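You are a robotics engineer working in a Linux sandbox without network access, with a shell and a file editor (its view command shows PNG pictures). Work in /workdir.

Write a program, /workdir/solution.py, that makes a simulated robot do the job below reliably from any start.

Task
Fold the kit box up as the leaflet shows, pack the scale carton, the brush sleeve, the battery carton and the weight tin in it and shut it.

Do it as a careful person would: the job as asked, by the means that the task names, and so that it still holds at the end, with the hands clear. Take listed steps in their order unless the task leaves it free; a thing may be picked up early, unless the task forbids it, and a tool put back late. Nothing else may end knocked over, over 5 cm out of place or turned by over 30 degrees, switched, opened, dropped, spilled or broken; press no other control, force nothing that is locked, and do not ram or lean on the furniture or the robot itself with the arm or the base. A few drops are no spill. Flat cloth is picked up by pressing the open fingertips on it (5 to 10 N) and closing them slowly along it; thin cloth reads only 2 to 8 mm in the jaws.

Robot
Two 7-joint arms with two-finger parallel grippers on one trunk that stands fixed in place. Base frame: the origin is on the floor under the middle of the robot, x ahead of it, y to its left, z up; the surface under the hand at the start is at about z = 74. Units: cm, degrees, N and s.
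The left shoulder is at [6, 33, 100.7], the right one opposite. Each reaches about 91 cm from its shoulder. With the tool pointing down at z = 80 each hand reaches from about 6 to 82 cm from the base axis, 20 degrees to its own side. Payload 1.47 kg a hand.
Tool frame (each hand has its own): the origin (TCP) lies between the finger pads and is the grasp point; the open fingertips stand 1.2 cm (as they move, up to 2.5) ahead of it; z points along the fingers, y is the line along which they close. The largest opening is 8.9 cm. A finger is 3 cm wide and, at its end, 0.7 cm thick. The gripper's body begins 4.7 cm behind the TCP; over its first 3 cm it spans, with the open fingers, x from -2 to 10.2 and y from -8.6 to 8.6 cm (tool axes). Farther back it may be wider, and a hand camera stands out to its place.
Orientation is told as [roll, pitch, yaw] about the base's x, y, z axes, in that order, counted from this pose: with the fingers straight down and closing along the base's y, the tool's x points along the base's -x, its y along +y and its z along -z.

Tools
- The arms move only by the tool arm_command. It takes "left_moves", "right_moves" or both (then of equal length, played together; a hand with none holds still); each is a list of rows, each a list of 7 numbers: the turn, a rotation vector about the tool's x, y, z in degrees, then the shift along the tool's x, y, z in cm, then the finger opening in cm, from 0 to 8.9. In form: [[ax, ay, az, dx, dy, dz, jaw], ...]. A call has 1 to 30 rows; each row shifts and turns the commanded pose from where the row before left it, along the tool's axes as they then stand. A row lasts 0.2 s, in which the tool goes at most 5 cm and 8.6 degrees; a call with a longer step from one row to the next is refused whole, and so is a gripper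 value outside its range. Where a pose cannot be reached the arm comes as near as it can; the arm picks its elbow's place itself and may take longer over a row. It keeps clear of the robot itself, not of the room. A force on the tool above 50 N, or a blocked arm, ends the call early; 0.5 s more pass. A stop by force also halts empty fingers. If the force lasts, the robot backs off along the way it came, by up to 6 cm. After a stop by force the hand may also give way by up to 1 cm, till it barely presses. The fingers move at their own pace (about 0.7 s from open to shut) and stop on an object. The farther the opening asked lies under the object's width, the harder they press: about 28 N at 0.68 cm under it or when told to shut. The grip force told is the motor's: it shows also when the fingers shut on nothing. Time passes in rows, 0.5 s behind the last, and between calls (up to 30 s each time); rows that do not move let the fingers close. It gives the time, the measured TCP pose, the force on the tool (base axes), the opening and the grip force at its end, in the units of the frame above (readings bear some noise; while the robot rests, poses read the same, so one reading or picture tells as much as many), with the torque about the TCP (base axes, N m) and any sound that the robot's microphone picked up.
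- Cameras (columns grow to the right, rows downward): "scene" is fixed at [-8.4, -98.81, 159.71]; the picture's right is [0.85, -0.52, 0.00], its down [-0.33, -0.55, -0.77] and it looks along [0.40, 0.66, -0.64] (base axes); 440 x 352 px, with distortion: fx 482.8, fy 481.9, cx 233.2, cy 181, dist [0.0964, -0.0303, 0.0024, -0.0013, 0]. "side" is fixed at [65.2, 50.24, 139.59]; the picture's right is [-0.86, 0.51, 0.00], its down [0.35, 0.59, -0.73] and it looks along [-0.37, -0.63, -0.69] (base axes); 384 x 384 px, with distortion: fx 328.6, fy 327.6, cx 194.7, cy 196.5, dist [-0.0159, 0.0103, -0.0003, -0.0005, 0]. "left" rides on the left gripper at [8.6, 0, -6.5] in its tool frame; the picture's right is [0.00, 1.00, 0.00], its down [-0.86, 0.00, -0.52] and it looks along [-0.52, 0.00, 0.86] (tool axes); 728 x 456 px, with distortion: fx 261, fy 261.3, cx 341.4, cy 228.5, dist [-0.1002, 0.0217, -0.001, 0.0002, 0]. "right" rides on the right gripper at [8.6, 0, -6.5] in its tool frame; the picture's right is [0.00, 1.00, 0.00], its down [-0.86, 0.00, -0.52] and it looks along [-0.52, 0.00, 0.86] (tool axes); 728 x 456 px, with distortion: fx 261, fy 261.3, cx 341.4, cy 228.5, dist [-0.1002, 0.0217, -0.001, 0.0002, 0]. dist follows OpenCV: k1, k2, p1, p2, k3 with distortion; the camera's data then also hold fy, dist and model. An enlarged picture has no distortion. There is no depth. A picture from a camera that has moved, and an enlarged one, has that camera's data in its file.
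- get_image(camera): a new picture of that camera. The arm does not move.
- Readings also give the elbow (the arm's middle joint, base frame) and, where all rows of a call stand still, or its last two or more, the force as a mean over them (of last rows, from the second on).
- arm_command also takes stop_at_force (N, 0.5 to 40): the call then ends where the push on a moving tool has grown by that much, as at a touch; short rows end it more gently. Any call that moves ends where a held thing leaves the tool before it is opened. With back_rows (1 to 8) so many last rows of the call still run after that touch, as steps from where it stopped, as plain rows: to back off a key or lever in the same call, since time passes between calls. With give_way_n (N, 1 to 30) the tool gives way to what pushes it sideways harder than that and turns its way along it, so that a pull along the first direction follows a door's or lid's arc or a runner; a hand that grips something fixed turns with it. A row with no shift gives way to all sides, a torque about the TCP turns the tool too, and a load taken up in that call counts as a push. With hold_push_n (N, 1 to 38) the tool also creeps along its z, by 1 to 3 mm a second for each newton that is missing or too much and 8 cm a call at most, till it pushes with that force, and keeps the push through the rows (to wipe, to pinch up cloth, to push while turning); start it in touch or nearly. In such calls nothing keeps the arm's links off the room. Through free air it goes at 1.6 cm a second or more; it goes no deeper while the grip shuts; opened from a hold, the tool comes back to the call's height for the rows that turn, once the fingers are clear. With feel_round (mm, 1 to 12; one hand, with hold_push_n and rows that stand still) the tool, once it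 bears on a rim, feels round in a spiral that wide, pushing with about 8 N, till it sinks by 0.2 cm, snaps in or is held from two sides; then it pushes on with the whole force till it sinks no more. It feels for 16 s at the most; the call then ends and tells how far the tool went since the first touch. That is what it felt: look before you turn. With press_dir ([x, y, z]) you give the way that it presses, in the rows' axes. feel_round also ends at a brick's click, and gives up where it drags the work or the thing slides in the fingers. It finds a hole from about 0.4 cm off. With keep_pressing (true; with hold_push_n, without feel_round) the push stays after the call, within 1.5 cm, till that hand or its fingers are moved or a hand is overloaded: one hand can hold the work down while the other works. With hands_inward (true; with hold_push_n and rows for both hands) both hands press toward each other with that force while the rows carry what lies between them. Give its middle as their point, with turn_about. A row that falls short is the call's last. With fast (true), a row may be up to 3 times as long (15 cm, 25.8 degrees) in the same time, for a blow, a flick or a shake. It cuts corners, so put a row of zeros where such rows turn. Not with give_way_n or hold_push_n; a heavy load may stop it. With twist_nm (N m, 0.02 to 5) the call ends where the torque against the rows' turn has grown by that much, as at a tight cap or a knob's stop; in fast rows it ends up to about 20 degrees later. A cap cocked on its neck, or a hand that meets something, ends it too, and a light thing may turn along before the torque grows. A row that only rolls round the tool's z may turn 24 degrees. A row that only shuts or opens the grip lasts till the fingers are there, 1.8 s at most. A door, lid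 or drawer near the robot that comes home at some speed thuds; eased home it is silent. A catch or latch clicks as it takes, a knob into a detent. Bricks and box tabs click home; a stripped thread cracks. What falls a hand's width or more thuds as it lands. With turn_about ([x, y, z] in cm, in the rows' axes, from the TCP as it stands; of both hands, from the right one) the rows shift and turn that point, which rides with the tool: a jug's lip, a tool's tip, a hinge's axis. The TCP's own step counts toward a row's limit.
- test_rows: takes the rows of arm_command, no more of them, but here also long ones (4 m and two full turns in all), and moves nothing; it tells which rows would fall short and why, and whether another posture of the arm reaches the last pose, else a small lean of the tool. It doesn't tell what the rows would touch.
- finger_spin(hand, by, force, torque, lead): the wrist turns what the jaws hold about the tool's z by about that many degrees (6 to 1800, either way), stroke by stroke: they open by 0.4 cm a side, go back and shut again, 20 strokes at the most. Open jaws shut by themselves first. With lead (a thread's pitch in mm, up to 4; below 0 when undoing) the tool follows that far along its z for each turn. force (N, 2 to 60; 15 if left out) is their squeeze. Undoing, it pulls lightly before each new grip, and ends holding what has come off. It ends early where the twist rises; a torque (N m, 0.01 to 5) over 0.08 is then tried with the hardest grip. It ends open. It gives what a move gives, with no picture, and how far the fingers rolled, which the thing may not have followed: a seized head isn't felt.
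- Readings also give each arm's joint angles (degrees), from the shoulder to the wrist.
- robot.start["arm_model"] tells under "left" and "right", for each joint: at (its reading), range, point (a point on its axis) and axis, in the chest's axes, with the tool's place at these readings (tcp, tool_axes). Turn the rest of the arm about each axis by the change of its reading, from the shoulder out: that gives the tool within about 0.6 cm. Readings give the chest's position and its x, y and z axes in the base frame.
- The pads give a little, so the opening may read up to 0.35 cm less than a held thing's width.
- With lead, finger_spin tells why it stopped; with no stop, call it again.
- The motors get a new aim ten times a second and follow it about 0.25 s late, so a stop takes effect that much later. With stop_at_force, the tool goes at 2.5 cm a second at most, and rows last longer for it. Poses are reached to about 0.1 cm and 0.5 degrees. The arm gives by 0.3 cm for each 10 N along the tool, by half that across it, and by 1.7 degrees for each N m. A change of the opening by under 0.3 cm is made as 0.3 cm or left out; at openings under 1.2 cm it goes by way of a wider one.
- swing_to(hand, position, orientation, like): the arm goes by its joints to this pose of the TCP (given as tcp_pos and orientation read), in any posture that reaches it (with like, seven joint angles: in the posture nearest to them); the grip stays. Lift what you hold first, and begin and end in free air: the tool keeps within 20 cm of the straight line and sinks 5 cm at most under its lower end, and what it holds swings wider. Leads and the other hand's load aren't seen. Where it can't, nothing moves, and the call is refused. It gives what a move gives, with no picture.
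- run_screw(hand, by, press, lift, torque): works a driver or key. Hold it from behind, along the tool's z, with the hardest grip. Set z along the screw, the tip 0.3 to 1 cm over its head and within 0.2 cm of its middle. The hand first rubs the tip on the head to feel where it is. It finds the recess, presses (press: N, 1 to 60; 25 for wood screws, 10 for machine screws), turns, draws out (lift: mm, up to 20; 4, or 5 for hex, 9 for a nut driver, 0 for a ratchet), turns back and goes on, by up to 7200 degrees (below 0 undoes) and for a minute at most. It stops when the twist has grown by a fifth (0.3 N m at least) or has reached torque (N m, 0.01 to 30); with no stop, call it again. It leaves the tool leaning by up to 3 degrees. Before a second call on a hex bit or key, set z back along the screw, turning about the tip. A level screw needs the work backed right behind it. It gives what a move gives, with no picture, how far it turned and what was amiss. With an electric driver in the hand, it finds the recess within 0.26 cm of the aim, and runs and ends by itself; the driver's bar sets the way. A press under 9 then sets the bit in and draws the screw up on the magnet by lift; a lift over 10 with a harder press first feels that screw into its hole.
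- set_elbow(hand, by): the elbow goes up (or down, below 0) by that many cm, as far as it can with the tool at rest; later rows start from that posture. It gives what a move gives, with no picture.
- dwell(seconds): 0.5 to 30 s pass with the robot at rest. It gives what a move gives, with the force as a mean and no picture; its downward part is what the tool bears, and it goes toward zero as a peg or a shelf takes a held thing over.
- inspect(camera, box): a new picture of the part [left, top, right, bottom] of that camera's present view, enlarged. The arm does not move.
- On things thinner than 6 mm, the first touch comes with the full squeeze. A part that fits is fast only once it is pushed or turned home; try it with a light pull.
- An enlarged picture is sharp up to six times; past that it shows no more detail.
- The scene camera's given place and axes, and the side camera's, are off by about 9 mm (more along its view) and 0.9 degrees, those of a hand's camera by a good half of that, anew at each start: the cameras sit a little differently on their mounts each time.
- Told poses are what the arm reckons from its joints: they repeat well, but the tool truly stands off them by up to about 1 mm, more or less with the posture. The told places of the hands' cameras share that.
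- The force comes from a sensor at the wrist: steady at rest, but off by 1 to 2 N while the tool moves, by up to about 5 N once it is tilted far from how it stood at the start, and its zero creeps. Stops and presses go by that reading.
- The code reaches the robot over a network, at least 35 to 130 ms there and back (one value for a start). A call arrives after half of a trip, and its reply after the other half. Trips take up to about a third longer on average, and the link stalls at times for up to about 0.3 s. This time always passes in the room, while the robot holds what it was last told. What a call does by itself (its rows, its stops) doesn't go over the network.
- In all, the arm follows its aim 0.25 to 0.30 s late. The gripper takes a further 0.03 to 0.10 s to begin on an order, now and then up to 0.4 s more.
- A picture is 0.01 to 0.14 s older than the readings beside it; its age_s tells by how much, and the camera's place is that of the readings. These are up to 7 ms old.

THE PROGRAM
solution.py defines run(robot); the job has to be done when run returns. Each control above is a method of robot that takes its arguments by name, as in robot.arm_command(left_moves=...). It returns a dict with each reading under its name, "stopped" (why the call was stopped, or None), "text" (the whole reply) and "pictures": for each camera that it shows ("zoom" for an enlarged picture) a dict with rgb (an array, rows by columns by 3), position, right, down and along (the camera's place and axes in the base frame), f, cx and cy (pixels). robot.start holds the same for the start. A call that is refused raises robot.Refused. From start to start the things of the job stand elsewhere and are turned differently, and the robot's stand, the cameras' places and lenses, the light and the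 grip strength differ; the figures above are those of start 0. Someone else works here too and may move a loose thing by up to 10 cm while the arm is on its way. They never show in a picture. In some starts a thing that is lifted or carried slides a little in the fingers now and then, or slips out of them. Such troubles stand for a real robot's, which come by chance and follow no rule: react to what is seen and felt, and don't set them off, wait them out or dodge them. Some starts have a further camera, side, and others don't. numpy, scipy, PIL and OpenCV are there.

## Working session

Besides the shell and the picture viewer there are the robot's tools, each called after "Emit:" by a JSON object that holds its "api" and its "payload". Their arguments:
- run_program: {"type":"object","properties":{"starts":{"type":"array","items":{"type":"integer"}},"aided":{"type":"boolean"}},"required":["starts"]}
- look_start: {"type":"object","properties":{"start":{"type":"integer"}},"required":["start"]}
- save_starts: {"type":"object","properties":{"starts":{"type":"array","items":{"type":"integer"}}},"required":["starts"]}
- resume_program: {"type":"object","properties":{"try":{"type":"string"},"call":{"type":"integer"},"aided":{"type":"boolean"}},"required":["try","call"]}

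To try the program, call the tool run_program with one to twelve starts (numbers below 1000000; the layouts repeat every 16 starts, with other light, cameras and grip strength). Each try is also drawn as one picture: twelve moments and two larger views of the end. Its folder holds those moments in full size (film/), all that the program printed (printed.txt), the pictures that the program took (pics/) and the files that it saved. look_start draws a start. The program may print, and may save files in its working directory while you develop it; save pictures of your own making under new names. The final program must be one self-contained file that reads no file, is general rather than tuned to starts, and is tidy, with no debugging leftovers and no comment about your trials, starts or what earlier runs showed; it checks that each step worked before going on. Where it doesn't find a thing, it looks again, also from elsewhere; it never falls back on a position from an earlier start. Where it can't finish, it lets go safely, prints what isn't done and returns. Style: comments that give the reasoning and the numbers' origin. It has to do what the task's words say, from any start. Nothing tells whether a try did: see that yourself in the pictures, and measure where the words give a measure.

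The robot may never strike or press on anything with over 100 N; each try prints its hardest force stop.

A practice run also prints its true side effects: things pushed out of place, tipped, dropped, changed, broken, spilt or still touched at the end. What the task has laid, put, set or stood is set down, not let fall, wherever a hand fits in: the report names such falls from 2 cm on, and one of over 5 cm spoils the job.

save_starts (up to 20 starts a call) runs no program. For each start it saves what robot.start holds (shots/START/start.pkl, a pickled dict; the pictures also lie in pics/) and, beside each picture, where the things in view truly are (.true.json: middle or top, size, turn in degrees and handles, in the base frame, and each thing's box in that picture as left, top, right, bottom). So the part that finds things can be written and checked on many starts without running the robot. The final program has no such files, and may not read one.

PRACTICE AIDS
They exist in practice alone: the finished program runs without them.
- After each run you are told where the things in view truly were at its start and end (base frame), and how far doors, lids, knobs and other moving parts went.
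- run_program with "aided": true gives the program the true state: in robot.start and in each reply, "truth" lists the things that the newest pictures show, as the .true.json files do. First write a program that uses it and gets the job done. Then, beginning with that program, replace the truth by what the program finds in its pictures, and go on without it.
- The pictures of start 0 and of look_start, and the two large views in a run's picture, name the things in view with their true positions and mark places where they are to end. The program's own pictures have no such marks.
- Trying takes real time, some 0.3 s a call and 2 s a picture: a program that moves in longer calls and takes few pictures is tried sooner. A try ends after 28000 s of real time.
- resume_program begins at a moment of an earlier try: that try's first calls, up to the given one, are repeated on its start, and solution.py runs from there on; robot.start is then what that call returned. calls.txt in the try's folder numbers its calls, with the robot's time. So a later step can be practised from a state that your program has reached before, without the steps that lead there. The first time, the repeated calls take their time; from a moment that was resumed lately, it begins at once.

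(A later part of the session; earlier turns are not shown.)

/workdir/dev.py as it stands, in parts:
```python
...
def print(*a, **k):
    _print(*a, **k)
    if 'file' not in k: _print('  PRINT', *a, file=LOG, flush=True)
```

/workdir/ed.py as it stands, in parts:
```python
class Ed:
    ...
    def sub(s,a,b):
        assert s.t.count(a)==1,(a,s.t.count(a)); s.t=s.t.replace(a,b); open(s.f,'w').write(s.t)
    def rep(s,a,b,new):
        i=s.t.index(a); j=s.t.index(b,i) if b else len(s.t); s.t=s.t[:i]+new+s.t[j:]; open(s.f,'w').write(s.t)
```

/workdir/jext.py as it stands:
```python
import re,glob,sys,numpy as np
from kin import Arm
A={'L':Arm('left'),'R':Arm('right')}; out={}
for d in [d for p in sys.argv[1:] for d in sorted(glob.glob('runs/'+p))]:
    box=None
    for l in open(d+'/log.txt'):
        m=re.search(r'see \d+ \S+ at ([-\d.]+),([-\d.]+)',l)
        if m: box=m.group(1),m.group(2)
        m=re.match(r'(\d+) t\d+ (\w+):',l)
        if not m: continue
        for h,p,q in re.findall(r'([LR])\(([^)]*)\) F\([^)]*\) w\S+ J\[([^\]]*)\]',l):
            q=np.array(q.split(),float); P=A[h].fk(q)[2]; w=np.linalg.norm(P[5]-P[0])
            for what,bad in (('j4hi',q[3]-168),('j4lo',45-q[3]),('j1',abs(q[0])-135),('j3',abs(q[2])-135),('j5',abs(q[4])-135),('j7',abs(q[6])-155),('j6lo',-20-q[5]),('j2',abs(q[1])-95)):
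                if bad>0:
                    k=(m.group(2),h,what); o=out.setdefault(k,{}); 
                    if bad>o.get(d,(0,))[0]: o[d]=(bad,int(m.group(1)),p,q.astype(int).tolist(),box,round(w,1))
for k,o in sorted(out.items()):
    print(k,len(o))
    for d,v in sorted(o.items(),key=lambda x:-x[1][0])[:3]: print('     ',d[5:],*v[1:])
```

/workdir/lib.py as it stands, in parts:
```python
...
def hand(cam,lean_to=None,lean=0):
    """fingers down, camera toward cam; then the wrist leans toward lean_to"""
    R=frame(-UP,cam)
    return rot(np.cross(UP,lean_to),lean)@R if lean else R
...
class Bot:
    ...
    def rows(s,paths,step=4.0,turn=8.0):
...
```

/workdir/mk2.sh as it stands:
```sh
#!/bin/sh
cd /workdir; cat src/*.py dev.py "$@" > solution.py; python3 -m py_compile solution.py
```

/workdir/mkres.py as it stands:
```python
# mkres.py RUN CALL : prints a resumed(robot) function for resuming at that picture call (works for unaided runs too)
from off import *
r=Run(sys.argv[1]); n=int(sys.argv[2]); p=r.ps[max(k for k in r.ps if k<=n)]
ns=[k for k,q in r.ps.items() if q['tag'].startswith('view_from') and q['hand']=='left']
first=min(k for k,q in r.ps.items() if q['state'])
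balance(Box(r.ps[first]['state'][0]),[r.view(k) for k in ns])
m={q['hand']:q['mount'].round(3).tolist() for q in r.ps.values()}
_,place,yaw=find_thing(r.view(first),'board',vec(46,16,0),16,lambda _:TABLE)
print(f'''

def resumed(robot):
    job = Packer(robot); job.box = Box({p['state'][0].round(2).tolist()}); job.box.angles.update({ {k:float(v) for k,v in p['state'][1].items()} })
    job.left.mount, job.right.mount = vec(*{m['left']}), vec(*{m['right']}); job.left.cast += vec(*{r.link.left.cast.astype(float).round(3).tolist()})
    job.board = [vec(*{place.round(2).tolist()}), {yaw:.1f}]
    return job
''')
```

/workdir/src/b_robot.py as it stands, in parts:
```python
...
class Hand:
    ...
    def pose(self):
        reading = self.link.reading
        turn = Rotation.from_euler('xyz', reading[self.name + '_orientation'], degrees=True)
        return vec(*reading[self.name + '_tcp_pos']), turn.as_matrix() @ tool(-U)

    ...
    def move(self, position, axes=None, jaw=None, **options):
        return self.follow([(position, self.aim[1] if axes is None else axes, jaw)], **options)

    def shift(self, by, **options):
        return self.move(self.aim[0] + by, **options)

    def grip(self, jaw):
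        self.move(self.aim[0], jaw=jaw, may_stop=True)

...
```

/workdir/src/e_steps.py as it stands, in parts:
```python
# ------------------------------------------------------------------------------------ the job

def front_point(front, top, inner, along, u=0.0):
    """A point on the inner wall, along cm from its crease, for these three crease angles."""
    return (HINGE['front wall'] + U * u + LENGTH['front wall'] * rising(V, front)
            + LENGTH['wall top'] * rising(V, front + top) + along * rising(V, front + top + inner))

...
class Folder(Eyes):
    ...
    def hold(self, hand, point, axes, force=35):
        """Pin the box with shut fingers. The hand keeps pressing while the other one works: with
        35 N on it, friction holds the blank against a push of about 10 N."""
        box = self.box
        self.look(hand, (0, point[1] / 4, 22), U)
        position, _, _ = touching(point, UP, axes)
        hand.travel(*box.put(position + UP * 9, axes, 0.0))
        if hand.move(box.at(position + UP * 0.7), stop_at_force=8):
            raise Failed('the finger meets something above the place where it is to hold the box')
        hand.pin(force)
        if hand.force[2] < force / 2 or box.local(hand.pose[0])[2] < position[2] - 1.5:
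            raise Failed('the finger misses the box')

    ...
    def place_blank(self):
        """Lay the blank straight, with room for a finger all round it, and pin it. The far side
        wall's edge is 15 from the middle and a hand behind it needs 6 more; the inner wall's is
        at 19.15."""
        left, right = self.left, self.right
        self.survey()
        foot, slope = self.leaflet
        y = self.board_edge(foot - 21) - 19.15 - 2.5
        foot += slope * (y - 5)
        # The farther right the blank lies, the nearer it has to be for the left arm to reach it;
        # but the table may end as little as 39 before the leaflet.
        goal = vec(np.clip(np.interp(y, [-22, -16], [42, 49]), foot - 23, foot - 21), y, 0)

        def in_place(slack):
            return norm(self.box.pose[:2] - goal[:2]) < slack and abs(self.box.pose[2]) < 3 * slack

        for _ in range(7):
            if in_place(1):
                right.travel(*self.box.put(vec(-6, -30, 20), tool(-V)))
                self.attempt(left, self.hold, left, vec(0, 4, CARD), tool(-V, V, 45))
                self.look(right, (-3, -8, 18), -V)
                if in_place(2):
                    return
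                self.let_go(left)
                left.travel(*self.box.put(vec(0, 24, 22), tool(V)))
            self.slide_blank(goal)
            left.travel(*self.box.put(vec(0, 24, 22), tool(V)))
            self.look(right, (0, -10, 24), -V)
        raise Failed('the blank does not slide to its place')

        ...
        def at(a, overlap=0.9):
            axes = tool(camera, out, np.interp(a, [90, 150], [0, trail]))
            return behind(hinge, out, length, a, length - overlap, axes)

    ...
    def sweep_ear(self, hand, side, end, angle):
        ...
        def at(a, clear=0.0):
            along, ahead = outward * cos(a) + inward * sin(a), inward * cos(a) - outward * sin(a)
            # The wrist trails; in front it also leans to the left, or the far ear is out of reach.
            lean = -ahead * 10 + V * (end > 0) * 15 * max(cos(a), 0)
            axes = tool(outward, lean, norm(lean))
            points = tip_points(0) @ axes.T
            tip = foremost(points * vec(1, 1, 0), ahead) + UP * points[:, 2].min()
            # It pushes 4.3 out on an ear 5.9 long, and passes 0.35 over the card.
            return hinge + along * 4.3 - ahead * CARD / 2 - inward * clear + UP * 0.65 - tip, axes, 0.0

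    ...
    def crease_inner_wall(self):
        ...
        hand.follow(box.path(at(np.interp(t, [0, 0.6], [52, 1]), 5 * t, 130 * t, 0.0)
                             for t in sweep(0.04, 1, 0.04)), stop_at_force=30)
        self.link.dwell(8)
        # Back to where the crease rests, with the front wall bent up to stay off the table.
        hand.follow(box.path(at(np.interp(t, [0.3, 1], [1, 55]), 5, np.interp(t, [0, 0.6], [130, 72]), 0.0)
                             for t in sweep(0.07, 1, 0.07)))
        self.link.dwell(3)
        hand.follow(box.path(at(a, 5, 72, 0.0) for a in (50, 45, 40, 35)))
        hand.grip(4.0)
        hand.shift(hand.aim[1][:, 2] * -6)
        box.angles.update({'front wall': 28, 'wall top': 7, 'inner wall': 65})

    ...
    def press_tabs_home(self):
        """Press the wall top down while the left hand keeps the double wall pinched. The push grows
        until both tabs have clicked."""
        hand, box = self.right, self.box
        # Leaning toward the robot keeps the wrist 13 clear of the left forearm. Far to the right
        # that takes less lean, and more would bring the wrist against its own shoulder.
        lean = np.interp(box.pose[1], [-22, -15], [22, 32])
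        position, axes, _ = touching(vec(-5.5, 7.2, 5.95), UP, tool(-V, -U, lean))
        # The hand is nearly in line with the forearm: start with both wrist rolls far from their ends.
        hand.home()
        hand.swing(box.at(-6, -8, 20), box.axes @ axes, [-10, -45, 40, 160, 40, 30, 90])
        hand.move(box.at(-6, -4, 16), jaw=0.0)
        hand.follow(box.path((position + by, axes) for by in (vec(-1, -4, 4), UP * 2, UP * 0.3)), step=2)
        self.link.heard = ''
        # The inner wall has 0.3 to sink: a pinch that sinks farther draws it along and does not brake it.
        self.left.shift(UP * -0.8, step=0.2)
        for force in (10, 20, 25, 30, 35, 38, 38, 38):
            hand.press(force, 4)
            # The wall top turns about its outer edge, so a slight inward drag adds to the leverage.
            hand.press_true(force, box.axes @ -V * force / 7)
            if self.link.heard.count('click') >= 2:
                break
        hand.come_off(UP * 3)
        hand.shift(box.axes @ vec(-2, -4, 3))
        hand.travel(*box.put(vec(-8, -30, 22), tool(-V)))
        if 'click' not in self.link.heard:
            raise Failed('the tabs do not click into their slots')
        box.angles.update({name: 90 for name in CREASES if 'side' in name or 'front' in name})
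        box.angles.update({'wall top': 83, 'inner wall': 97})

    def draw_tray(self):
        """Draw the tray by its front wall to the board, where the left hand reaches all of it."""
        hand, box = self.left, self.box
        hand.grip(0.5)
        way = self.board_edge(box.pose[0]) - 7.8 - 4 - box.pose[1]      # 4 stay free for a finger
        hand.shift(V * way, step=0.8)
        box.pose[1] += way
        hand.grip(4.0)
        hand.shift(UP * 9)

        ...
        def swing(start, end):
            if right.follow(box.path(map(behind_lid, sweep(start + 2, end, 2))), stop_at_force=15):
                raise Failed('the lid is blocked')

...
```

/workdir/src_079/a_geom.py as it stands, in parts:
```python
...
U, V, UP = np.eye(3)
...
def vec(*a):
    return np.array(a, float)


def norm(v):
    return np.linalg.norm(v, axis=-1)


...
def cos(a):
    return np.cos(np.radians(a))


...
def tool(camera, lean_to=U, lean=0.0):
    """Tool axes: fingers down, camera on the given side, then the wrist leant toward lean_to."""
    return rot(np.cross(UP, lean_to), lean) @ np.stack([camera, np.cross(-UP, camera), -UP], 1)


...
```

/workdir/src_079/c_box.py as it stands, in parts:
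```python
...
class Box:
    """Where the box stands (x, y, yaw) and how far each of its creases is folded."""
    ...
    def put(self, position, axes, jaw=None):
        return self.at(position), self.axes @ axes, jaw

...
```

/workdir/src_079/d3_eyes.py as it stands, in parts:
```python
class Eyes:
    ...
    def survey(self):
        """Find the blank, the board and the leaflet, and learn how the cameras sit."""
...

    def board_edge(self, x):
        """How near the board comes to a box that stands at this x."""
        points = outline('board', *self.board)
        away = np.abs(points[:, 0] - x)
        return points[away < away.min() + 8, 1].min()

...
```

```bash
cd /workdir && grep -E "see" runs/068_start200/log.txt | sed -n '8,12p;30,36p'; grep -E "^(15[0-9]|16[0-9]) " runs/068_start200/log.txt | grep sweep | cut -c1-120 | head; for s in 078_start209 083_start231 083_start220; do grep -E "sweep_ear" runs/$s/log.txt | grep -E "L\(-" | sed -E 's/:[0-9]+//' | cut -c1-140; echo; done
python3 mkres.py 083_start216 168 > exp/n1.py; cat >> exp/n1.py <<'E'

def rows_for(hand, poses):
    p0, r0 = hand.aim; rows = []
    for p1, r1, *_ in poses:
        rows.append([*map(float, Rotation.from_matrix(r0.T @ r1).as_rotvec(degrees=True)), *map(float, r0.T @ (p1 - p0)), 0.0]); p0, r0 = p1, r1
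    return rows

def run(robot):
    job = resumed(robot); right = job.right; right.jaw = 0.0
    first = True
    for name, spot, leans in (('ear', vec(-13.8, -11.6, 3.1), [-U * 10, -U * 10 + V * 12, -U * 10 + V * 20]), ('wing', vec(-16.3, -12.5, 2.7), [-U * 0.01])):
        for lean in leans:
            print(name, lean)
            for y in (-8, -12, -14, -17, -20, -25):
                out = []
                for x in (37, 38, 39, 40, 41, 42, 43):
                    box = Box((x, y, 0)); axes = tool(-V, lean, norm(lean))
                    r = robot.test_rows(right_moves=rows_for(right, [box.put(spot + UP * 9, axes), box.put(spot, axes)]))
                    if first: print(r['text'][:600]); first = False
                    t = r['text']
                    out.append('body' if 'body' in t else 'SHORT' if 'short by' in t else 'ok')
                print('  y', y, out)
E
./mk2.sh exp/n1.py
```

```text
  see 99 0.30 at 40.4,-14.1,3.5
  see 102 0.31 at 40.4,-14.1,3.5
  see 114 0.26 at 40.2,-14.2,2.6
  see 126 0.29 at 40.1,-14.2,2.6
  see 138 0.26 at 40.1,-14.1,2.6
  see 318 0.25 at 40.1,-3.7,3.6
  see 330 0.24 at 40.2,-3.7,3.5
  see 333 0.25 at 40.1,-3.7,3.5
  see 345 0.23 at 40.1,-3.7,3.1
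  see 357 0.24 at 40.2,-3.7,3.3
  see 369 0.24 at 40.1,-3.7,3.4
  see 372 0.24 at 40.1,-3.7,3.2
155 t296 sweep_ear:1033  R(-13.8 -11.6 12.1) F(0 -0 0) w0.0
156 t297 sweep_ear:1033  R(-13.7 -11.7 12.2) F(0 -1 -0) w0.0
157 t302 sweep_ear:1034  R(-13.8 -11.6 3.2) F(0 -1 0) w0.0
158 t309 sweep_ear:1036  R(-6.0 -5.3 3.3) F(0 -1 0) w0.0
159 t317 sweep_ear:1037 dwell L(-0.3 4.5 3.1) F(0 2 36) w0.0
160 t319 sweep_ear:1038  R(-6.8 -11.5 3.3) F(-0 -1 -0) w0.0
161 t320 sweep_ear:1039  R(-6.7 -11.5 11.3) F(-0 -0 -0) w0.0
146 t285 sweep_ear dwell L(-0.3 4.7 3.0) F(-1 1 35) w0.0 J[-7 56 53 123 -4 -6 -66]
159 t318 sweep_ear dwell L(-0.3 4.7 3.0) F(-1 -0 35) w0.0 J[-8 56 54 123 -4 -6 -66]
194 t393 sweep_ear  L(-13.8 11.9 12.4) F(-0 -0 -0) w0.0 J[8 -2 51 144 2 19 148]
195 t394 sweep_ear  L(-13.8 11.8 12.4) F(-0 -0 -0) w0.0 J[8 -2 51 144 2 19 148]
196 t399 sweep_ear  L(-13.7 12.0 3.5) F(-0 -0 -0) w0.0 J[38 15 15 144 -34 5 176]
197 t405 sweep_ear  L(-5.8 5.9 3.4) F(0 1 -0) w0.0 J[27 35 27 108 -8 40 147]
199 t416 sweep_ear  L(-6.7 11.8 3.4) F(0 -0 -0) w0.0 J[22 22 26 135 -10 10 146]
200 t418 sweep_ear  L(-6.6 11.8 11.5) F(-0 0 -0) w0.0 J[14 9 36 134 3 23 137]

146 t284 sweep_ear dwell L(-0.1 4.8 3.0) F(-0 2 35) w0.0 J[-11 57 54 122 -7 -4 -65]
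159 t316 sweep_ear dwell L(-0.1 4.7 3.0) F(-0 1 35) w0.0 J[-11 57 54 122 -7 -4 -65]
194 t392 sweep_ear  L(-13.7 11.8 12.5) F(0 0 -0) w0.0 J[2 -4 55 145 6 19 143]
195 t393 sweep_ear  L(-13.8 12.0 12.3) F(0 -0 -0) w0.0 J[2 -4 55 145 6 19 143]
196 t397 sweep_ear  L(-13.9 11.9 3.3) F(0 -0 0) w0.0 J[33 15 17 144 -37 4 176]
197 t404 sweep_ear  L(-5.8 5.9 3.3) F(1 0 -0) w0.0 J[21 36 31 108 -12 40 148]
199 t414 sweep_ear  L(-6.7 11.8 3.3) F(0 0 -0) w0.0 J[16 22 29 135 -14 10 147]
200 t415 sweep_ear  L(-6.8 11.8 11.3) F(0 -0 0) w0.0 J[4 10 43 135 1 23 137]

146 t291 sweep_ear dwell L(-0.1 4.5 3.1) F(-2 2 34) w0.0 J[3 28 33 129 90 22 -144]
159 t324 sweep_ear dwell L(-0.1 4.6 3.1) F(-1 1 34) w0.0 J[3 28 33 129 90 22 -144]
198 t406 sweep_ear  L(-13.8 12.0 12.4) F(0 0 0) w0.0 J[14 -24 42 160 39 25 114]
199 t407 sweep_ear  L(-13.8 11.9 12.4) F(0 0 0) w0.0 J[14 -24 42 160 39 25 114]
200 t411 sweep_ear  L(-13.8 11.9 3.4) F(0 -0 0) w0.0 J[11 2 42 164 15 -3 130]
201 t418 sweep_ear  L(-5.8 5.8 3.2) F(0 0 0) w0.0 J[15 22 28 129 -0 33 134]
203 t428 sweep_ear  L(-6.7 11.7 3.4) F(0 -0 0) w0.0 J[1 11 40 152 15 6 117]
204 t429 sweep_ear  L(-6.7 11.7 11.4) F(0 -1 0) w0.0 J[-6 -9 48 149 34 26 105]
```

Emit:
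{"api": "resume_program", "payload": {"try": "083_start216", "call": 168}}

```text
start 216: the program ran to its end; ended at 343 s after 168 calls; force stops 0; side effects: kit is still touched; picture: runs/084_start216/film.png
truly, at the start (base frame, cm): kit box middle [43.6, -17.0, 74.2], turned -175.0 degrees; scale carton middle [50.5, 17.6, 75.9], turned -88.0 degrees; kit box inside top [43.6, -17.2, 74.3], turned -175.0 degrees; brush sleeve middle [42.5, 17.3, 75.7], turned -88.0 degrees; battery carton middle [36.5, 18.0, 75.7], turned -88.0 degrees; weight tin middle [30.0, 15.8, 75.8], turned -88.0 degrees; goods board middle [40.5, 17.2, 74.4], turned -88.0 degrees; kit box front wall middle [42.7, -6.7, 74.1], turned to -0.0 degrees (shut 90.0, open 0.0); kit box wall top middle [42.4, -3.7, 74.1], turned to 0.0 degrees (shut 90.0, open 0.0); kit box back wall middle [44.5, -27.3, 74.2], turned to 0.0 degrees (shut 90.0, open 0.0); kit box left side middle [55.9, -15.9, 74.2], turned to -0.0 degrees (shut 90.0, open 0.0); kit box right side middle [31.3, -18.1, 74.2], turned to -0.0 degrees (shut 90.0, open 0.0); kit box inner wall middle [42.2, -0.8, 74.1], turned to 0.0 degrees (shut 90.0, open 0.0); kit box left front ear middle [54.9, -5.7, 74.2], turned to -0.0 degrees (shut 90.0, open 0.0); kit box right front ear middle [30.4, -7.9, 74.2], turned to -0.0 degrees (shut 90.0, open 0.0); leaflet middle [69.9, -14.3, 87.3], turned -94.0 degrees
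truly, at the end (base frame, cm): kit box middle [39.7, -13.6, 74.1], turned -179.0 degrees; scale carton middle [50.5, 17.6, 75.9], turned -88.0 degrees; kit box inside top [39.7, -13.7, 74.3], turned -179.0 degrees; brush sleeve middle [42.5, 17.3, 75.7], turned -88.0 degrees; battery carton middle [36.5, 18.0, 75.7], turned -88.0 degrees; weight tin middle [30.0, 15.8, 75.8], turned -88.0 degrees; kit box front wall middle [39.4, -3.2, 74.1], turned to 0.0 degrees (shut 90.0, open 0.0); kit box wall top middle [39.3, -0.2, 74.2], turned to 0.1 degrees (shut 90.0, open 0.0); kit box right side middle [29.8, -13.8, 76.8], turned to 86.2 degrees (shut 90.0, open 0.0); kit box left side middle [49.7, -13.3, 76.8], turned to 81.3 degrees (shut 90.0, open 0.0); kit box right front ear middle [29.0, -3.6, 76.8], turned to -10.7 degrees (shut 90.0, open 0.0); kit box left front ear middle [49.5, -3.1, 76.8], turned to -0.4 degrees (shut 90.0, open 0.0); kit box inner wall middle [39.3, 2.7, 74.2], turned to -0.0 degrees (shut 90.0, open 0.0); kit box left back ear middle [47.0, -21.0, 77.2], turned to 85.2 degrees (shut 90.0, open 0.0); kit box back wall middle [39.9, -23.9, 74.1], turned to 0.0 degrees (shut 90.0, open 0.0); kit box right back ear middle [29.5, -24.0, 76.8], turned to -10.7 degrees (shut 90.0, open 0.0)
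truly, parts that move: kit box front wall turns from 90 (shut) to 0 (open) degrees: -0 at the start, -0 to 0.1 on the way, 0 at the end; kit box wall top turns from 90 (shut) to 0 (open) degrees: 0 at the start, 0 to 0.1 on the way, 0.1 at the end; kit box back wall turns from 90 (shut) to 0 (open) degrees: 0 at the start, 0 to 0 on the way, 0 at the end; kit box left side turns from 90 (shut) to 0 (open) degrees: -0 at the start, -0 to 141.8 on the way, 81.3 at the end; kit box right side turns from 90 (shut) to 0 (open) degrees: -0 at the start, -0 to 145.1 on the way, 86.2 at the end; kit box inner wall turns from 90 (shut) to 0 (open) degrees: 0 at the start, 0 to 0 on the way, -0 at the end; kit box left front ear turns from 90 (shut) to 0 (open) degrees: -0 at the start, -14.8 to 0.1 on the way, -0.4 at the end; kit box right front ear turns from 90 (shut) to 0 (open) degrees: -0 at the start, -24.8 to -0 on the way, -10.7 at the end
ear [-10.  -0.  -0.]
right hand would fall short: row 2 (row 2: the arm would meet the robot's body; short by 1.3 cm and 0.0 degrees; another posture of the arm reaches the last pose)
  y -8 ['body', 'ok', 'ok', 'ok', 'ok', 'ok', 'ok']
  y -12 ['SHORT', 'SHORT', 'ok', 'ok', 'ok', 'ok', 'ok']
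  y -14 ['SHORT', 'SHORT', 'SHORT', 'ok', 'ok', 'ok', 'ok']
  y -17 ['SHORT', 'SHORT', 'SHORT', 'SHORT', 'ok', 'ok', 'ok']
  y -20 ['SHORT', 'SHORT', 'SHORT', 'SHORT', 'body', 'ok', 'ok']
  y -25 ['SHORT', 'SHORT', 'SHORT', 'SHORT', 'body', 'ok', 'ok']
ear [-10.  12.   0.]
  y -8 ['ok', 'ok', 'ok', 'ok', 'ok', 'ok', 'ok']
  y -12 ['ok', 'ok', 'ok', 'ok', 'ok', 'ok', 'ok']
  y -14 ['body', 'ok', 'ok', 'ok', 'ok', 'ok', 'ok']
  y -17 ['SHORT', 'SHORT', 'ok', 'ok', 'ok', 'ok', 'ok']
  y -20 ['SHORT', 'SHORT', 'SHORT', 'body', 'ok', 'ok', 'ok']
  y -25 ['SHORT', 'SHORT', 'SHORT', 'SHORT', 'body', 'ok', 'ok']
ear [-10.  20.   0.]
  y -8 ['ok', 'ok', 'ok', 'ok', 'ok', 'ok', 'ok']
  y -12 ['ok', 'ok', 'ok', 'ok', 'ok', 'ok', 'ok']
  y -14 ['ok', 'ok', 'ok', 'ok', 'ok', 'ok', 'ok']
  y -17 ['ok', 'ok', 'ok', 'ok', 'ok', 'ok', 'ok']
  y -20 ['SHORT', 'SHORT', 'ok', 'ok', 'ok', 'ok', 'ok']
  y -25 ['SHORT', 'SHORT', 'SHORT', 'SHORT', 'ok', 'ok', 'ok']
wing [-0.01 -0.   -0.  ]
  y -8 ['ok', 'ok', 'ok', 'ok', 'ok', 'ok', 'ok']
  y -12 ['SHORT', 'ok', 'ok', 'ok', 'ok', 'ok', 'ok']
  y -14 ['SHORT', 'SHORT', 'ok', 'ok', 'ok', 'ok', 'ok']
  y -17 ['SHORT', 'SHORT', 'SHORT', 'ok', 'ok', 'ok', 'ok']
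  y -20 ['SHORT', 'SHORT', 'SHORT', 'ok', 'ok', 'ok', 'ok']
  y -25 ['SHORT', 'SHORT', 'body', 'ok', 'ok', 'ok', 'ok']
```

```bash
cd /workdir && python3 - <<'E'
from ed import Ed
e=Ed('e_steps.py')
e.rep('''        """Lay the blank straight, with room''','''        def in_place(slack):''','''        """Lay the blank straight, with room for a finger all round it, and pin it. The inner wall's
        edge is 19.15 from the middle; the far side wall's is at 15, and a hand behind it needs 3
        more at the least."""
        left, right = self.left, self.right
        self.survey()
        y = self.board_edge(self.leaflet_foot(0) - 21) - 19.15 - 2.5
        foot = self.leaflet_foot(y - 5)
        # The farther right the blank lies, the nearer it has to be for the left arm to reach it;
        # but the table may end as little as 39 before the leaflet.
        x = np.clip(np.interp(y, [-22, -16], [42, 49]), foot - 23, foot - 21)
        goal = vec(max(x, min(NEAREST, foot - 20)), y, 0)

''')
e.sub('''# ------------------------------------------------------------------------------------ the job

''','''# ------------------------------------------------------------------------------------ the job

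NEAREST = 42    # with the box any nearer, the right elbow is fully bent at the panels on the near side


''')
e.sub('''            # The wrist trails; in front it also leans to the left, or the far ear is out of reach.
            lean = -ahead * 10 + V * (end > 0) * 15 * max(cos(a), 0)
''','''            # The wrist trails. It also leans aside: to the left, or the far front ear is out of
            # reach, and off its own shoulder on the way to the near back ear.
            aside = {(1, 1): 15 * max(cos(a), 0), (-1, -1): 8 * clear * off_shoulder}
            lean = -ahead * 10 + V * aside.get((side, end), 0)
''')
e.sub('''        box = self.box
        start, axes, _ = at(0, 2.4)
''','''        box = self.box
        off_shoulder = np.sign(box.at(hinge + outward * 4.3)[1] - hand.shoulder[1])
        start, axes, _ = at(0, 2.4)
''')
e.sub("hand.swing(box.at(-6, -8, 20), box.axes","hand.swing(box.at(-4, -8, 20), box.axes")
e.sub("hand.move(box.at(-6, -4, 16), jaw=0.0)","hand.move(box.at(-4, -4, 16), jaw=0.0)")
e.rep('''        hand.grip(0.5)
        way = self.board_edge''','''        hand.grip(4.0)
        hand.shift(UP * 9)''','''        x, y, _ = box.pose
        x = max(x, min(NEAREST, self.leaflet_foot(y - 12) - 19))    # the far wing's edge is at 13.5
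        goal = vec(x, self.board_edge(x) - 7.8 - 4)     # 4 stay free for a finger
        hand.grip(0.5)
        hand.shift(vec(*goal - box.pose[:2], 0), step=0.8)
        box.pose[:2] = goal
''')
e=Ed('d3_eyes.py')
e.sub('''    def board_edge(self, x):''','''    def leaflet_foot(self, y):
        """How far ahead the table is free at this y."""
        return self.leaflet[0] + self.leaflet[1] * y

    def board_edge(self, x):''')
E
grep -n "def draw_tray" -A14 src/e_steps.py; grep -n "def place_blank" -A18 src/e_steps.py; awk 'length>110' src/*.py
sed -i 's/^    job.board = \[vec(\*{place.round(2).tolist()}), {yaw:.1f}\]/&; job.leaflet = {leaflet}/; s/^print(f/import re\nleaflet=[float(x) for x in re.findall(r"\\((-?[\\d.e-]+)\\)", re.search(r"leaflet (\\[.*?\\])", open(r.d+"\/log.txt").read()).group(1))]\n&/' mkres.py; python3 mkres.py 083_start216 168 | tail -4; cat mock.py | head -5
```

```text
376:    def draw_tray(self):
377-        """Draw the tray by its front wall to the board, where the left hand reaches all of it."""
378-        hand, box = self.left, self.box
379-        x, y, _ = box.pose
380-        x = max(x, min(NEAREST, self.leaflet_foot(y - 12) - 19))    # the far wing's edge is at 13.5
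381-        goal = vec(x, self.board_edge(x) - 7.8 - 4)     # 4 stay free for a finger
382-        hand.grip(0.5)
383-        hand.shift(vec(*goal - box.pose[:2], 0), step=0.8)
384-        box.pose[:2] = goal
385-        hand.grip(4.0)
386-        hand.shift(UP * 9)
387-
388-    def flatten_wall_top(self):
389-        """The tabs catch while the wall top still slopes. The fingers' flat end, laid across it,
390-        bears on its inner edge, where a push has the most leverage."""
99:    def place_blank(self):
100-        """Lay the blank straight, with room for a finger all round it, and pin it. The inner wall's
101-        edge is 19.15 from the middle; the far side wall's is at 15, and a hand behind it needs 3
102-        more at the least."""
103-        left, right = self.left, self.right
104-        self.survey()
105-        y = self.board_edge(self.leaflet_foot(0) - 21) - 19.15 - 2.5
106-        foot = self.leaflet_foot(y - 5)
107-        # The farther right the blank lies, the nearer it has to be for the left arm to reach it;
108-        # but the table may end as little as 39 before the leaflet.
109-        x = np.clip(np.interp(y, [-22, -16], [42, 49]), foot - 23, foot - 21)
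110-        goal = vec(max(x, min(NEAREST, foot - 20)), y, 0)
111-
112-        def in_place(slack):
113-            return norm(self.box.pose[:2] - goal[:2]) < slack and abs(self.box.pose[2]) < 3 * slack
114-
115-        for _ in range(7):
116-            if in_place(1):
117-                right.travel(*self.box.put(vec(-6, -30, 20), tool(-V)))
    job.left.mount, job.right.mount = vec(*[0.213, 0.119, -0.2, -0.611, 0.119, -0.201]), vec(*[0.331, -0.193, -0.386, -0.413, 0.327, -0.967]); job.left.cast += vec(*[0.159, 0.0, -0.099])
    job.board = [vec(*[40.31, 17.89, 74.0]), 2.6]; job.leaflet = [61.5, 0.08000000000000002]
    return job

# mock.py DIR_A DIR_B : run both sources on an ideal robot with stubbed vision and compare the calls
import sys,glob,numpy as np,pickle
from scipy.spatial.transform import Rotation as R
def trace(d):
    ns={}; exec(''.join(open(f).read() for f in sorted(glob.glob(d+'/*.py'))),ns); T0=ns['tool'](-ns['U']); log=[]
```

```bash
cd /workdir; ./mk2.sh
```

```text
(no output)
```

Emit:
{"api": "run_program", "payload": {"starts": [232,246,238,229,240]}}

```text
start 232: the program ran to its end; ended at 1250 s after 620 calls; force stops 0; side effects: none; picture: runs/085_start232/film.png
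truly, at the start (base frame, cm): kit box middle [43.6, -17.0, 74.2], turned -175.0 degrees; scale carton middle [50.5, 17.6, 75.9], turned -88.0 degrees; kit box inside top [43.6, -17.2, 74.3], turned -175.0 degrees; brush sleeve middle [42.5, 17.3, 75.7], turned -88.0 degrees; battery carton middle [36.5, 18.0, 75.7], turned -88.0 degrees; weight tin middle [30.0, 15.8, 75.8], turned -88.0 degrees; kit box front wall middle [42.7, -6.7, 74.1], turned to -0.0 degrees (shut 90.0, open 0.0); kit box wall top middle [42.4, -3.7, 74.1], turned to 0.0 degrees (shut 90.0, open 0.0); kit box left side middle [55.9, -15.9, 74.2], turned to -0.0 degrees (shut 90.0, open 0.0); goods board middle [40.5, 17.2, 74.4], turned -88.0 degrees; kit box back wall middle [44.5, -27.3, 74.2], turned to 0.0 degrees (shut 90.0, open 0.0); kit box right side middle [31.3, -18.1, 74.2], turned to -0.0 degrees (shut 90.0, open 0.0); kit box inner wall middle [42.2, -0.8, 74.1], turned to 0.0 degrees (shut 90.0, open 0.0); kit box left front ear middle [54.9, -5.7, 74.2], turned to -0.0 degrees (shut 90.0, open 0.0); kit box right front ear middle [30.4, -7.9, 74.2], turned to -0.0 degrees (shut 90.0, open 0.0); leaflet middle [69.9, -14.3, 87.3], turned -94.0 degrees
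truly, at the end (base frame, cm): kit box middle [40.5, -2.7, 74.1], turned -179.0 degrees; scale carton middle [36.8, -3.0, 75.3], turned -89.0 degrees; kit box inside top [40.5, -2.9, 74.3], turned -179.0 degrees; brush sleeve middle [42.5, -3.0, 75.1], turned -89.0 degrees; goods board middle [40.5, 17.2, 74.4], turned -88.0 degrees; kit box back wall middle [40.6, -10.5, 76.8], turned to 87.6 degrees (shut 90.0, open 0.0); kit box right back ear middle [33.9, -10.2, 76.8], turned to 89.5 degrees (shut 90.0, open 0.0); kit box left back ear middle [47.4, -10.0, 76.8], turned to 89.5 degrees (shut 90.0, open 0.0); kit box wall top middle [40.5, 4.6, 79.4], turned to 91.2 degrees (shut 90.0, open 0.0); kit box lid middle [40.6, -3.4, 79.5], turned to 92.3 degrees (shut 90.0, open 0.0); kit box front wall middle [40.5, 5.0, 76.8], turned to 89.5 degrees (shut 90.0, open 0.0); kit box right front ear middle [33.7, 4.5, 76.8], turned to 89.6 degrees (shut 90.0, open 0.0); kit box lid flap middle [40.5, 3.8, 77.3], turned to 87.4 degrees (shut 90.0, open 0.0); kit box inner wall middle [40.5, 4.2, 76.8], turned to 88.0 degrees (shut 90.0, open 0.0); kit box left front ear middle [47.2, 4.7, 76.8], turned to 89.6 degrees (shut 90.0, open 0.0); kit box right lid wing middle [31.4, -3.2, 77.4], turned to 91.8 degrees (shut 90.0, open 0.0)
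truly, parts that move: kit box front wall turns from 90 (shut) to 0 (open) degrees: -0 at the start, -0 to 90.6 on the way, 89.5 at the end; kit box wall top turns from 90 (shut) to 0 (open) degrees: 0 at the start, 0 to 92.9 on the way, 91.2 at the end; kit box left side turns from 90 (shut) to 0 (open) degrees: -0 at the start, -0 to 140.1 on the way, 89.5 at the end; kit box back wall turns from 90 (shut) to 0 (open) degrees: 0 at the start, -0.1 to 89.8 on the way, 87.6 at the end; kit box right side turns from 90 (shut) to 0 (open) degrees: -0 at the start, -0 to 144.9 on the way, 89.5 at the end; kit box inner wall turns from 90 (shut) to 0 (open) degrees: 0 at the start, 0 to 123.3 on the way, 88 at the end; kit box left front ear turns from 90 (shut) to 0 (open) degrees: -0 at the start, -11.4 to 139.7 on the way, 89.6 at the end; kit box right front ear turns from 90 (shut) to 0 (open) degrees: -0 at the start, -24.4 to 139.4 on the way, 89.6 at the end
The box is folded, packed and shut.

start 246: the program ran to its end; ended at 1245 s after 648 calls; force stops 0; side effects: none; picture: runs/085_start246/film.png
truly, at the start (base frame, cm): kit box middle [35.8, -7.3, 74.1], turned 166.0 degrees; scale carton middle [48.4, 22.2, 75.9], turned -92.0 degrees; kit box inside top [35.8, -7.4, 74.3], turned 166.0 degrees; brush sleeve middle [40.4, 22.4, 75.7], turned -92.0 degrees; battery carton middle [34.5, 23.6, 75.7], turned -92.0 degrees; weight tin middle [27.9, 21.9, 75.8], turned -92.0 degrees; kit box left lid wing middle [41.9, -29.8, 74.1], turned to 0.0 degrees (shut 90.0, open 0.0); duster middle [71.8, -39.8, 76.1], its own corners [[65.7, -42.5, 74.1], [62.3, -34.9, 74.4], [73.2, -44.9, 78.2], [77.3, -48.2, 74.1]], 21% lying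 open; kit box left back ear middle [45.3, -20.1, 74.1], turned to 0.0 degrees (shut 90.0, open 0.0); goods board middle [38.4, 22.5, 74.4], turned -92.0 degrees; kit box left side middle [47.8, -10.2, 74.1], turned to 0.0 degrees (shut 90.0, open 0.0); kit box lid middle [31.0, -26.8, 74.1], turned to -0.0 degrees (shut 90.0, open 0.0); kit box lid flap middle [28.8, -35.9, 74.1], turned to 0.0 degrees (shut 90.0, open 0.0); kit box back wall middle [33.4, -17.3, 74.1], turned to -0.0 degrees (shut 90.0, open 0.0); kit box inner wall middle [39.7, 8.5, 74.1], turned to -0.0 degrees (shut 90.0, open 0.0); kit box left front ear middle [50.2, -0.2, 74.1], turned to -0.0 degrees (shut 90.0, open 0.0)
truly, at the end (base frame, cm): kit box middle [41.6, 2.1, 74.1], turned 179.0 degrees; scale carton middle [37.6, 2.0, 75.3], turned -91.0 degrees; kit box inside top [41.6, 1.9, 74.3], turned 179.0 degrees; brush sleeve middle [43.4, 1.9, 75.1], turned -90.0 degrees; battery carton middle [47.3, -1.3, 75.1], turned -179.0 degrees; weight tin middle [47.3, 3.7, 75.2], turned 178.0 degrees; goods board middle [38.4, 22.5, 74.4], turned -92.0 degrees; kit box wall top middle [41.7, 9.4, 79.4], turned to 91.9 degrees (shut 90.0, open 0.0); kit box front wall middle [41.7, 9.8, 76.8], turned to 89.5 degrees (shut 90.0, open 0.0); kit box right front ear middle [34.9, 9.5, 76.8], turned to 89.6 degrees (shut 90.0, open 0.0); kit box inner wall middle [41.7, 9.0, 76.8], turned to 87.3 degrees (shut 90.0, open 0.0); kit box lid flap middle [41.7, 8.6, 77.0], turned to 86.3 degrees (shut 90.0, open 0.0); kit box left front ear middle [48.4, 9.3, 76.8], turned to 89.6 degrees (shut 90.0, open 0.0); kit box back wall middle [41.4, -5.7, 76.8], turned to 87.7 degrees (shut 90.0, open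 0.0); kit box right back ear middle [34.7, -5.2, 76.8], turned to 89.5 degrees (shut 90.0, open 0.0); kit box lid middle [41.6, 1.4, 79.3], turned to 93.5 degrees (shut 90.0, open 0.0)
truly, parts that move: kit box left lid wing turns from 90 (shut) to 0 (open) degrees: 0 at the start, 0 to 147.8 on the way, 88.2 at the end; kit box left back ear turns from 90 (shut) to 0 (open) degrees: 0 at the start, -12.1 to 145.3 on the way, 85.7 at the end; kit box left side turns from 90 (shut) to 0 (open) degrees: 0 at the start, 0 to 140.5 on the way, 89.5 at the end; kit box lid turns from 90 (shut) to 0 (open) degrees: -0 at the start, -0.4 to 93.5 on the way, 93.5 at the end; kit box lid flap turns from 90 (shut) to 0 (open) degrees: 0 at the start, 0 to 118.8 on the way, 86.3 at the end; kit box back wall turns from 90 (shut) to 0 (open) degrees: -0 at the start, -0.4 to 89.5 on the way, 87.7 at the end; kit box inner wall turns from 90 (shut) to 0 (open) degrees: -0 at the start, -3.3 to 120.8 on the way, 87.3 at the end; kit box left front ear turns from 90 (shut) to 0 (open) degrees: -0 at the start, -12.2 to 138.2 on the way, 89.6 at the end
The box is folded, packed and shut.

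start 238: the program ran to its end; ended at 1183 s after 609 calls; force stops 0; side effects: none; picture: runs/085_start238/film.png
truly, at the start (base frame, cm): kit box middle [38.4, -25.4, 74.1], turned 172.0 degrees; scale carton middle [40.5, 9.7, 75.9], turned 77.0 degrees; kit box inside top [38.4, -25.6, 74.3], turned 172.0 degrees; brush sleeve middle [48.3, 7.9, 75.7], turned 77.0 degrees; battery carton middle [53.9, 5.5, 75.7], turned 77.0 degrees; weight tin middle [60.6, 6.0, 75.8], turned 77.0 degrees; goods board middle [50.2, 7.4, 74.4], turned 77.0 degrees; kit box front wall middle [39.8, -15.2, 74.1], turned to -0.0 degrees (shut 90.0, open 0.0); kit box inner wall middle [40.6, -9.3, 74.1], turned to -0.0 degrees (shut 90.0, open 0.0); kit box wall top middle [40.2, -12.2, 74.1], turned to -0.0 degrees (shut 90.0, open 0.0); kit box left side middle [50.7, -27.0, 74.1], turned to 0.0 degrees (shut 90.0, open 0.0); kit box left front ear middle [52.0, -16.9, 74.1], turned to -0.0 degrees (shut 90.0, open 0.0); kit box back wall middle [37.1, -35.6, 74.1], turned to -0.0 degrees (shut 90.0, open 0.0); kit box right side middle [26.2, -23.8, 74.1], turned to -0.0 degrees (shut 90.0, open 0.0); kit box right front ear middle [27.6, -13.6, 74.1], turned to -0.0 degrees (shut 90.0, open 0.0); kit box left back ear middle [49.3, -37.2, 74.1], turned to 0.0 degrees (shut 90.0, open 0.0)
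truly, at the end (base frame, cm): kit box middle [44.2, -13.4, 74.1], turned 175.0 degrees; scale carton middle [40.4, -13.3, 75.3], turned 86.0 degrees; kit box inside top [44.2, -13.6, 74.3], turned 175.0 degrees; brush sleeve middle [46.0, -13.8, 75.1], turned 85.0 degrees; battery carton middle [49.6, -17.3, 75.1], turned -5.0 degrees; weight tin middle [50.2, -12.1, 75.2], turned -17.0 degrees; kit box right back ear middle [36.9, -20.2, 76.8], turned to 89.5 degrees (shut 90.0, open 0.0); kit box back wall middle [43.6, -21.2, 76.8], turned to 87.6 degrees (shut 90.0, open 0.0); kit box lid middle [44.1, -14.2, 79.5], turned to 92.3 degrees (shut 90.0, open 0.0); kit box left back ear middle [50.3, -21.3, 76.8], turned to 89.5 degrees (shut 90.0, open 0.0); kit box right lid wing middle [35.0, -13.1, 77.4], turned to 90.6 degrees (shut 90.0, open 0.0); kit box right side middle [34.5, -12.7, 76.8], turned to 89.4 degrees (shut 90.0, open 0.0); kit box left lid wing middle [53.4, -14.6, 77.4], turned to 89.0 degrees (shut 90.0, open 0.0); kit box wall top middle [44.8, -6.1, 79.4], turned to 90.9 degrees (shut 90.0, open 0.0); kit box left side middle [53.8, -14.2, 76.8], turned to 89.4 degrees (shut 90.0, open 0.0); kit box lid flap middle [44.7, -6.9, 77.3], turned to 87.4 degrees (shut 90.0, open 0.0)
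truly, parts that move: kit box front wall turns from 90 (shut) to 0 (open) degrees: -0 at the start, -0 to 90.5 on the way, 89.5 at the end; kit box inner wall turns from 90 (shut) to 0 (open) degrees: -0 at the start, -2.3 to 122 on the way, 88.3 at the end; kit box wall top turns from 90 (shut) to 0 (open) degrees: -0 at the start, -0 to 92.4 on the way, 90.9 at the end; kit box left side turns from 90 (shut) to 0 (open) degrees: 0 at the start, 0 to 139.5 on the way, 89.4 at the end; kit box left front ear turns from 90 (shut) to 0 (open) degrees: -0 at the start, -10.3 to 138.5 on the way, 89.6 at the end; kit box back wall turns from 90 (shut) to 0 (open) degrees: -0 at the start, -0.1 to 89.4 on the way, 87.6 at the end; kit box right side turns from 90 (shut) to 0 (open) degrees: -0 at the start, -0 to 144.5 on the way, 89.4 at the end; kit box right front ear turns from 90 (shut) to 0 (open) degrees: -0 at the start, -23.3 to 138.7 on the way, 89.6 at the end
The box is folded, packed and shut.

start 229: the program ran to its end; ended at 1222 s after 610 calls; force stops 0; side effects: none; picture: runs/085_start229/film.png
truly, at the start (base frame, cm): kit box middle [39.7, -18.9, 74.1], turned 173.0 degrees; scale carton middle [56.1, 9.9, 75.9], turned -100.0 degrees; kit box inside top [39.7, -19.0, 74.3], turned 173.0 degrees; brush sleeve middle [48.3, 11.3, 75.7], turned -100.0 degrees; battery carton middle [42.5, 13.4, 75.7], turned -100.0 degrees; weight tin middle [35.8, 12.5, 75.8], turned -100.0 degrees; leaflet middle [76.3, -12.6, 87.3], turned -96.0 degrees; kit box left side middle [51.9, -20.4, 74.1], turned to 0.0 degrees (shut 90.0, open 0.0); kit box left back ear middle [50.7, -30.5, 74.1], turned to 0.0 degrees (shut 90.0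, open 0.0); kit box left front ear middle [53.1, -10.2, 74.1], turned to -0.0 degrees (shut 90.0, open 0.0); goods board middle [46.3, 11.7, 74.4], turned -100.0 degrees; kit box left lid wing middle [48.4, -40.5, 74.1], turned to 0.0 degrees (shut 90.0, open 0.0); kit box back wall middle [38.4, -29.1, 74.1], turned to -0.0 degrees (shut 90.0, open 0.0); kit box front wall middle [40.9, -8.6, 74.1], turned to -0.0 degrees (shut 90.0, open 0.0); kit box wall top middle [41.3, -5.6, 74.1], turned to -0.0 degrees (shut 90.0, open 0.0); kit box lid middle [37.3, -38.8, 74.1], turned to 0.0 degrees (shut 90.0, open 0.0)
truly, at the end (base frame, cm): kit box middle [43.1, -9.3, 74.1], turned 177.0 degrees; scale carton middle [39.4, -9.6, 75.3], turned -93.0 degrees; kit box inside top [43.0, -9.5, 74.3], turned 177.0 degrees; brush sleeve middle [45.1, -9.8, 75.1], turned -93.0 degrees; battery carton middle [48.8, -12.9, 75.1], turned 176.0 degrees; weight tin middle [48.5, -7.9, 75.2], turned 167.0 degrees; kit box right back ear middle [35.9, -16.3, 76.8], turned to 89.6 degrees (shut 90.0, open 0.0); kit box back wall middle [42.7, -17.0, 76.8], turned to 89.5 degrees (shut 90.0, open 0.0); kit box lid middle [43.0, -9.8, 79.2], turned to 92.7 degrees (shut 90.0, open 0.0); kit box left back ear middle [49.4, -17.0, 76.8], turned to 89.6 degrees (shut 90.0, open 0.0); kit box right lid wing middle [33.9, -9.1, 77.1], turned to 90.8 degrees (shut 90.0, open 0.0); kit box right side middle [33.4, -8.8, 76.8], turned to 89.5 degrees (shut 90.0, open 0.0); goods board middle [46.3, 11.7, 74.4], turned -100.0 degrees; kit box left lid wing middle [52.3, -10.1, 77.1], turned to 89.1 degrees (shut 90.0, open 0.0); kit box left side middle [52.7, -9.8, 76.8], turned to 89.5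 degrees (shut 90.0, open 0.0); kit box wall top middle [43.4, -2.0, 79.4], turned to 91.2 degrees (shut 90.0, open 0.0)
truly, parts that move: kit box left side turns from 90 (shut) to 0 (open) degrees: 0 at the start, 0 to 141.2 on the way, 89.5 at the end; kit box left back ear turns from 90 (shut) to 0 (open) degrees: 0 at the start, -13.5 to 144.8 on the way, 89.6 at the end; kit box left front ear turns from 90 (shut) to 0 (open) degrees: -0 at the start, -13.6 to 140.8 on the way, 89.6 at the end; kit box left lid wing turns from 90 (shut) to 0 (open) degrees: 0 at the start, 0 to 149.3 on the way, 89.1 at the end; kit box back wall turns from 90 (shut) to 0 (open) degrees: -0 at the start, -0.6 to 89.8 on the way, 89.5 at the end; kit box front wall turns from 90 (shut) to 0 (open) degrees: -0 at the start, -0 to 90.6 on the way, 89.5 at the end; kit box wall top turns from 90 (shut) to 0 (open) degrees: -0 at the start, -0 to 92.9 on the way, 91.2 at the end; kit box lid turns from 90 (shut) to 0 (open) degrees: 0 at the start, -0.4 to 92.7 on the way, 92.7 at the end
The box is folded, packed and shut.

start 240: the program ran to its end; ended at 1261 s after 630 calls; force stops 0; side effects: none; picture: runs/085_start240/film.png
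truly, at the start (base frame, cm): kit box middle [37.5, -12.6, 74.1], turned -176.0 degrees; scale carton middle [52.7, 16.9, 75.9], turned -87.0 degrees; kit box inside top [37.5, -12.8, 74.3], turned -176.0 degrees; brush sleeve middle [44.7, 16.5, 75.7], turned -87.0 degrees; battery carton middle [38.6, 17.2, 75.7], turned -87.0 degrees; weight tin middle [32.2, 14.9, 75.8], turned -87.0 degrees; goods board middle [42.7, 16.4, 74.4], turned -87.0 degrees; kit box left side middle [49.8, -11.7, 74.1], turned to 0.0 degrees (shut 90.0, open 0.0); kit box left back ear middle [50.5, -22.0, 74.1], turned to 0.0 degrees (shut 90.0, open 0.0); kit box back wall middle [38.2, -22.9, 74.1], turned to -0.0 degrees (shut 90.0, open 0.0); kit box inner wall middle [36.3, 3.6, 74.1], turned to -0.0 degrees (shut 90.0, open 0.0); kit box left front ear middle [49.0, -1.5, 74.1], turned to -0.0 degrees (shut 90.0, open 0.0); kit box front wall middle [36.7, -2.3, 74.1], turned to -0.0 degrees (shut 90.0, open 0.0); kit box wall top middle [36.5, 0.7, 74.1], turned to -0.0 degrees (shut 90.0, open 0.0); leaflet middle [71.8, -10.2, 87.3], turned -88.0 degrees; kit box left lid wing middle [50.1, -32.2, 74.1], turned to 0.0 degrees (shut 90.0, open 0.0)
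truly, at the end (base frame, cm): kit box middle [42.1, -4.1, 74.1], turned -178.0 degrees; scale carton middle [38.4, -4.2, 75.3], turned -88.0 degrees; kit box inside top [42.1, -4.2, 74.3], turned -178.0 degrees; brush sleeve middle [44.1, -4.3, 75.1], turned -88.0 degrees; battery carton middle [48.1, -7.5, 75.1], turned -178.0 degrees; weight tin middle [48.0, -2.3, 75.2], turned -176.0 degrees; kit box right back ear middle [35.6, -11.6, 76.8], turned to 89.5 degrees (shut 90.0, open 0.0); kit box back wall middle [42.3, -11.8, 76.8], turned to 87.6 degrees (shut 90.0, open 0.0); goods board middle [42.7, 16.4, 74.4], turned -87.0 degrees; kit box left back ear middle [49.0, -11.2, 76.8], turned to 89.5 degrees (shut 90.0, open 0.0); kit box lid middle [42.1, -4.8, 79.5], turned to 91.9 degrees (shut 90.0, open 0.0); kit box wall top middle [41.9, 3.3, 79.4], turned to 91.3 degrees (shut 90.0, open 0.0); kit box right lid wing middle [32.9, -4.7, 77.5], turned to 90.3 degrees (shut 90.0, open 0.0); kit box right side middle [32.4, -4.4, 76.8], turned to 89.5 degrees (shut 90.0, open 0.0); kit box front wall middle [41.9, 3.6, 76.8], turned to 89.5 degrees (shut 90.0, open 0.0); kit box right front ear middle [35.1, 3.1, 76.8], turned to 89.6 degrees (shut 90.0, open 0.0)
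truly, parts that move: kit box left side turns from 90 (shut) to 0 (open) degrees: 0 at the start, 0 to 140.4 on the way, 89.5 at the end; kit box left back ear turns from 90 (shut) to 0 (open) degrees: 0 at the start, -12 to 143.9 on the way, 89.5 at the end; kit box back wall turns from 90 (shut) to 0 (open) degrees: -0 at the start, -0.3 to 89.8 on the way, 87.6 at the end; kit box inner wall turns from 90 (shut) to 0 (open) degrees: -0 at the start, -2.6 to 122 on the way, 87.9 at the end; kit box left front ear turns from 90 (shut) to 0 (open) degrees: -0 at the start, -12.1 to 140.4 on the way, 89.6 at the end; kit box front wall turns from 90 (shut) to 0 (open) degrees: -0 at the start, -0 to 90.6 on the way, 89.5 at the end; kit box wall top turns from 90 (shut) to 0 (open) degrees: -0 at the start, -0 to 93 on the way, 91.3 at the end; kit box left lid wing turns from 90 (shut) to 0 (open) degrees: 0 at the start, 0 to 150.3 on the way, 89.7 at the end
The box is folded, packed and shut.
```

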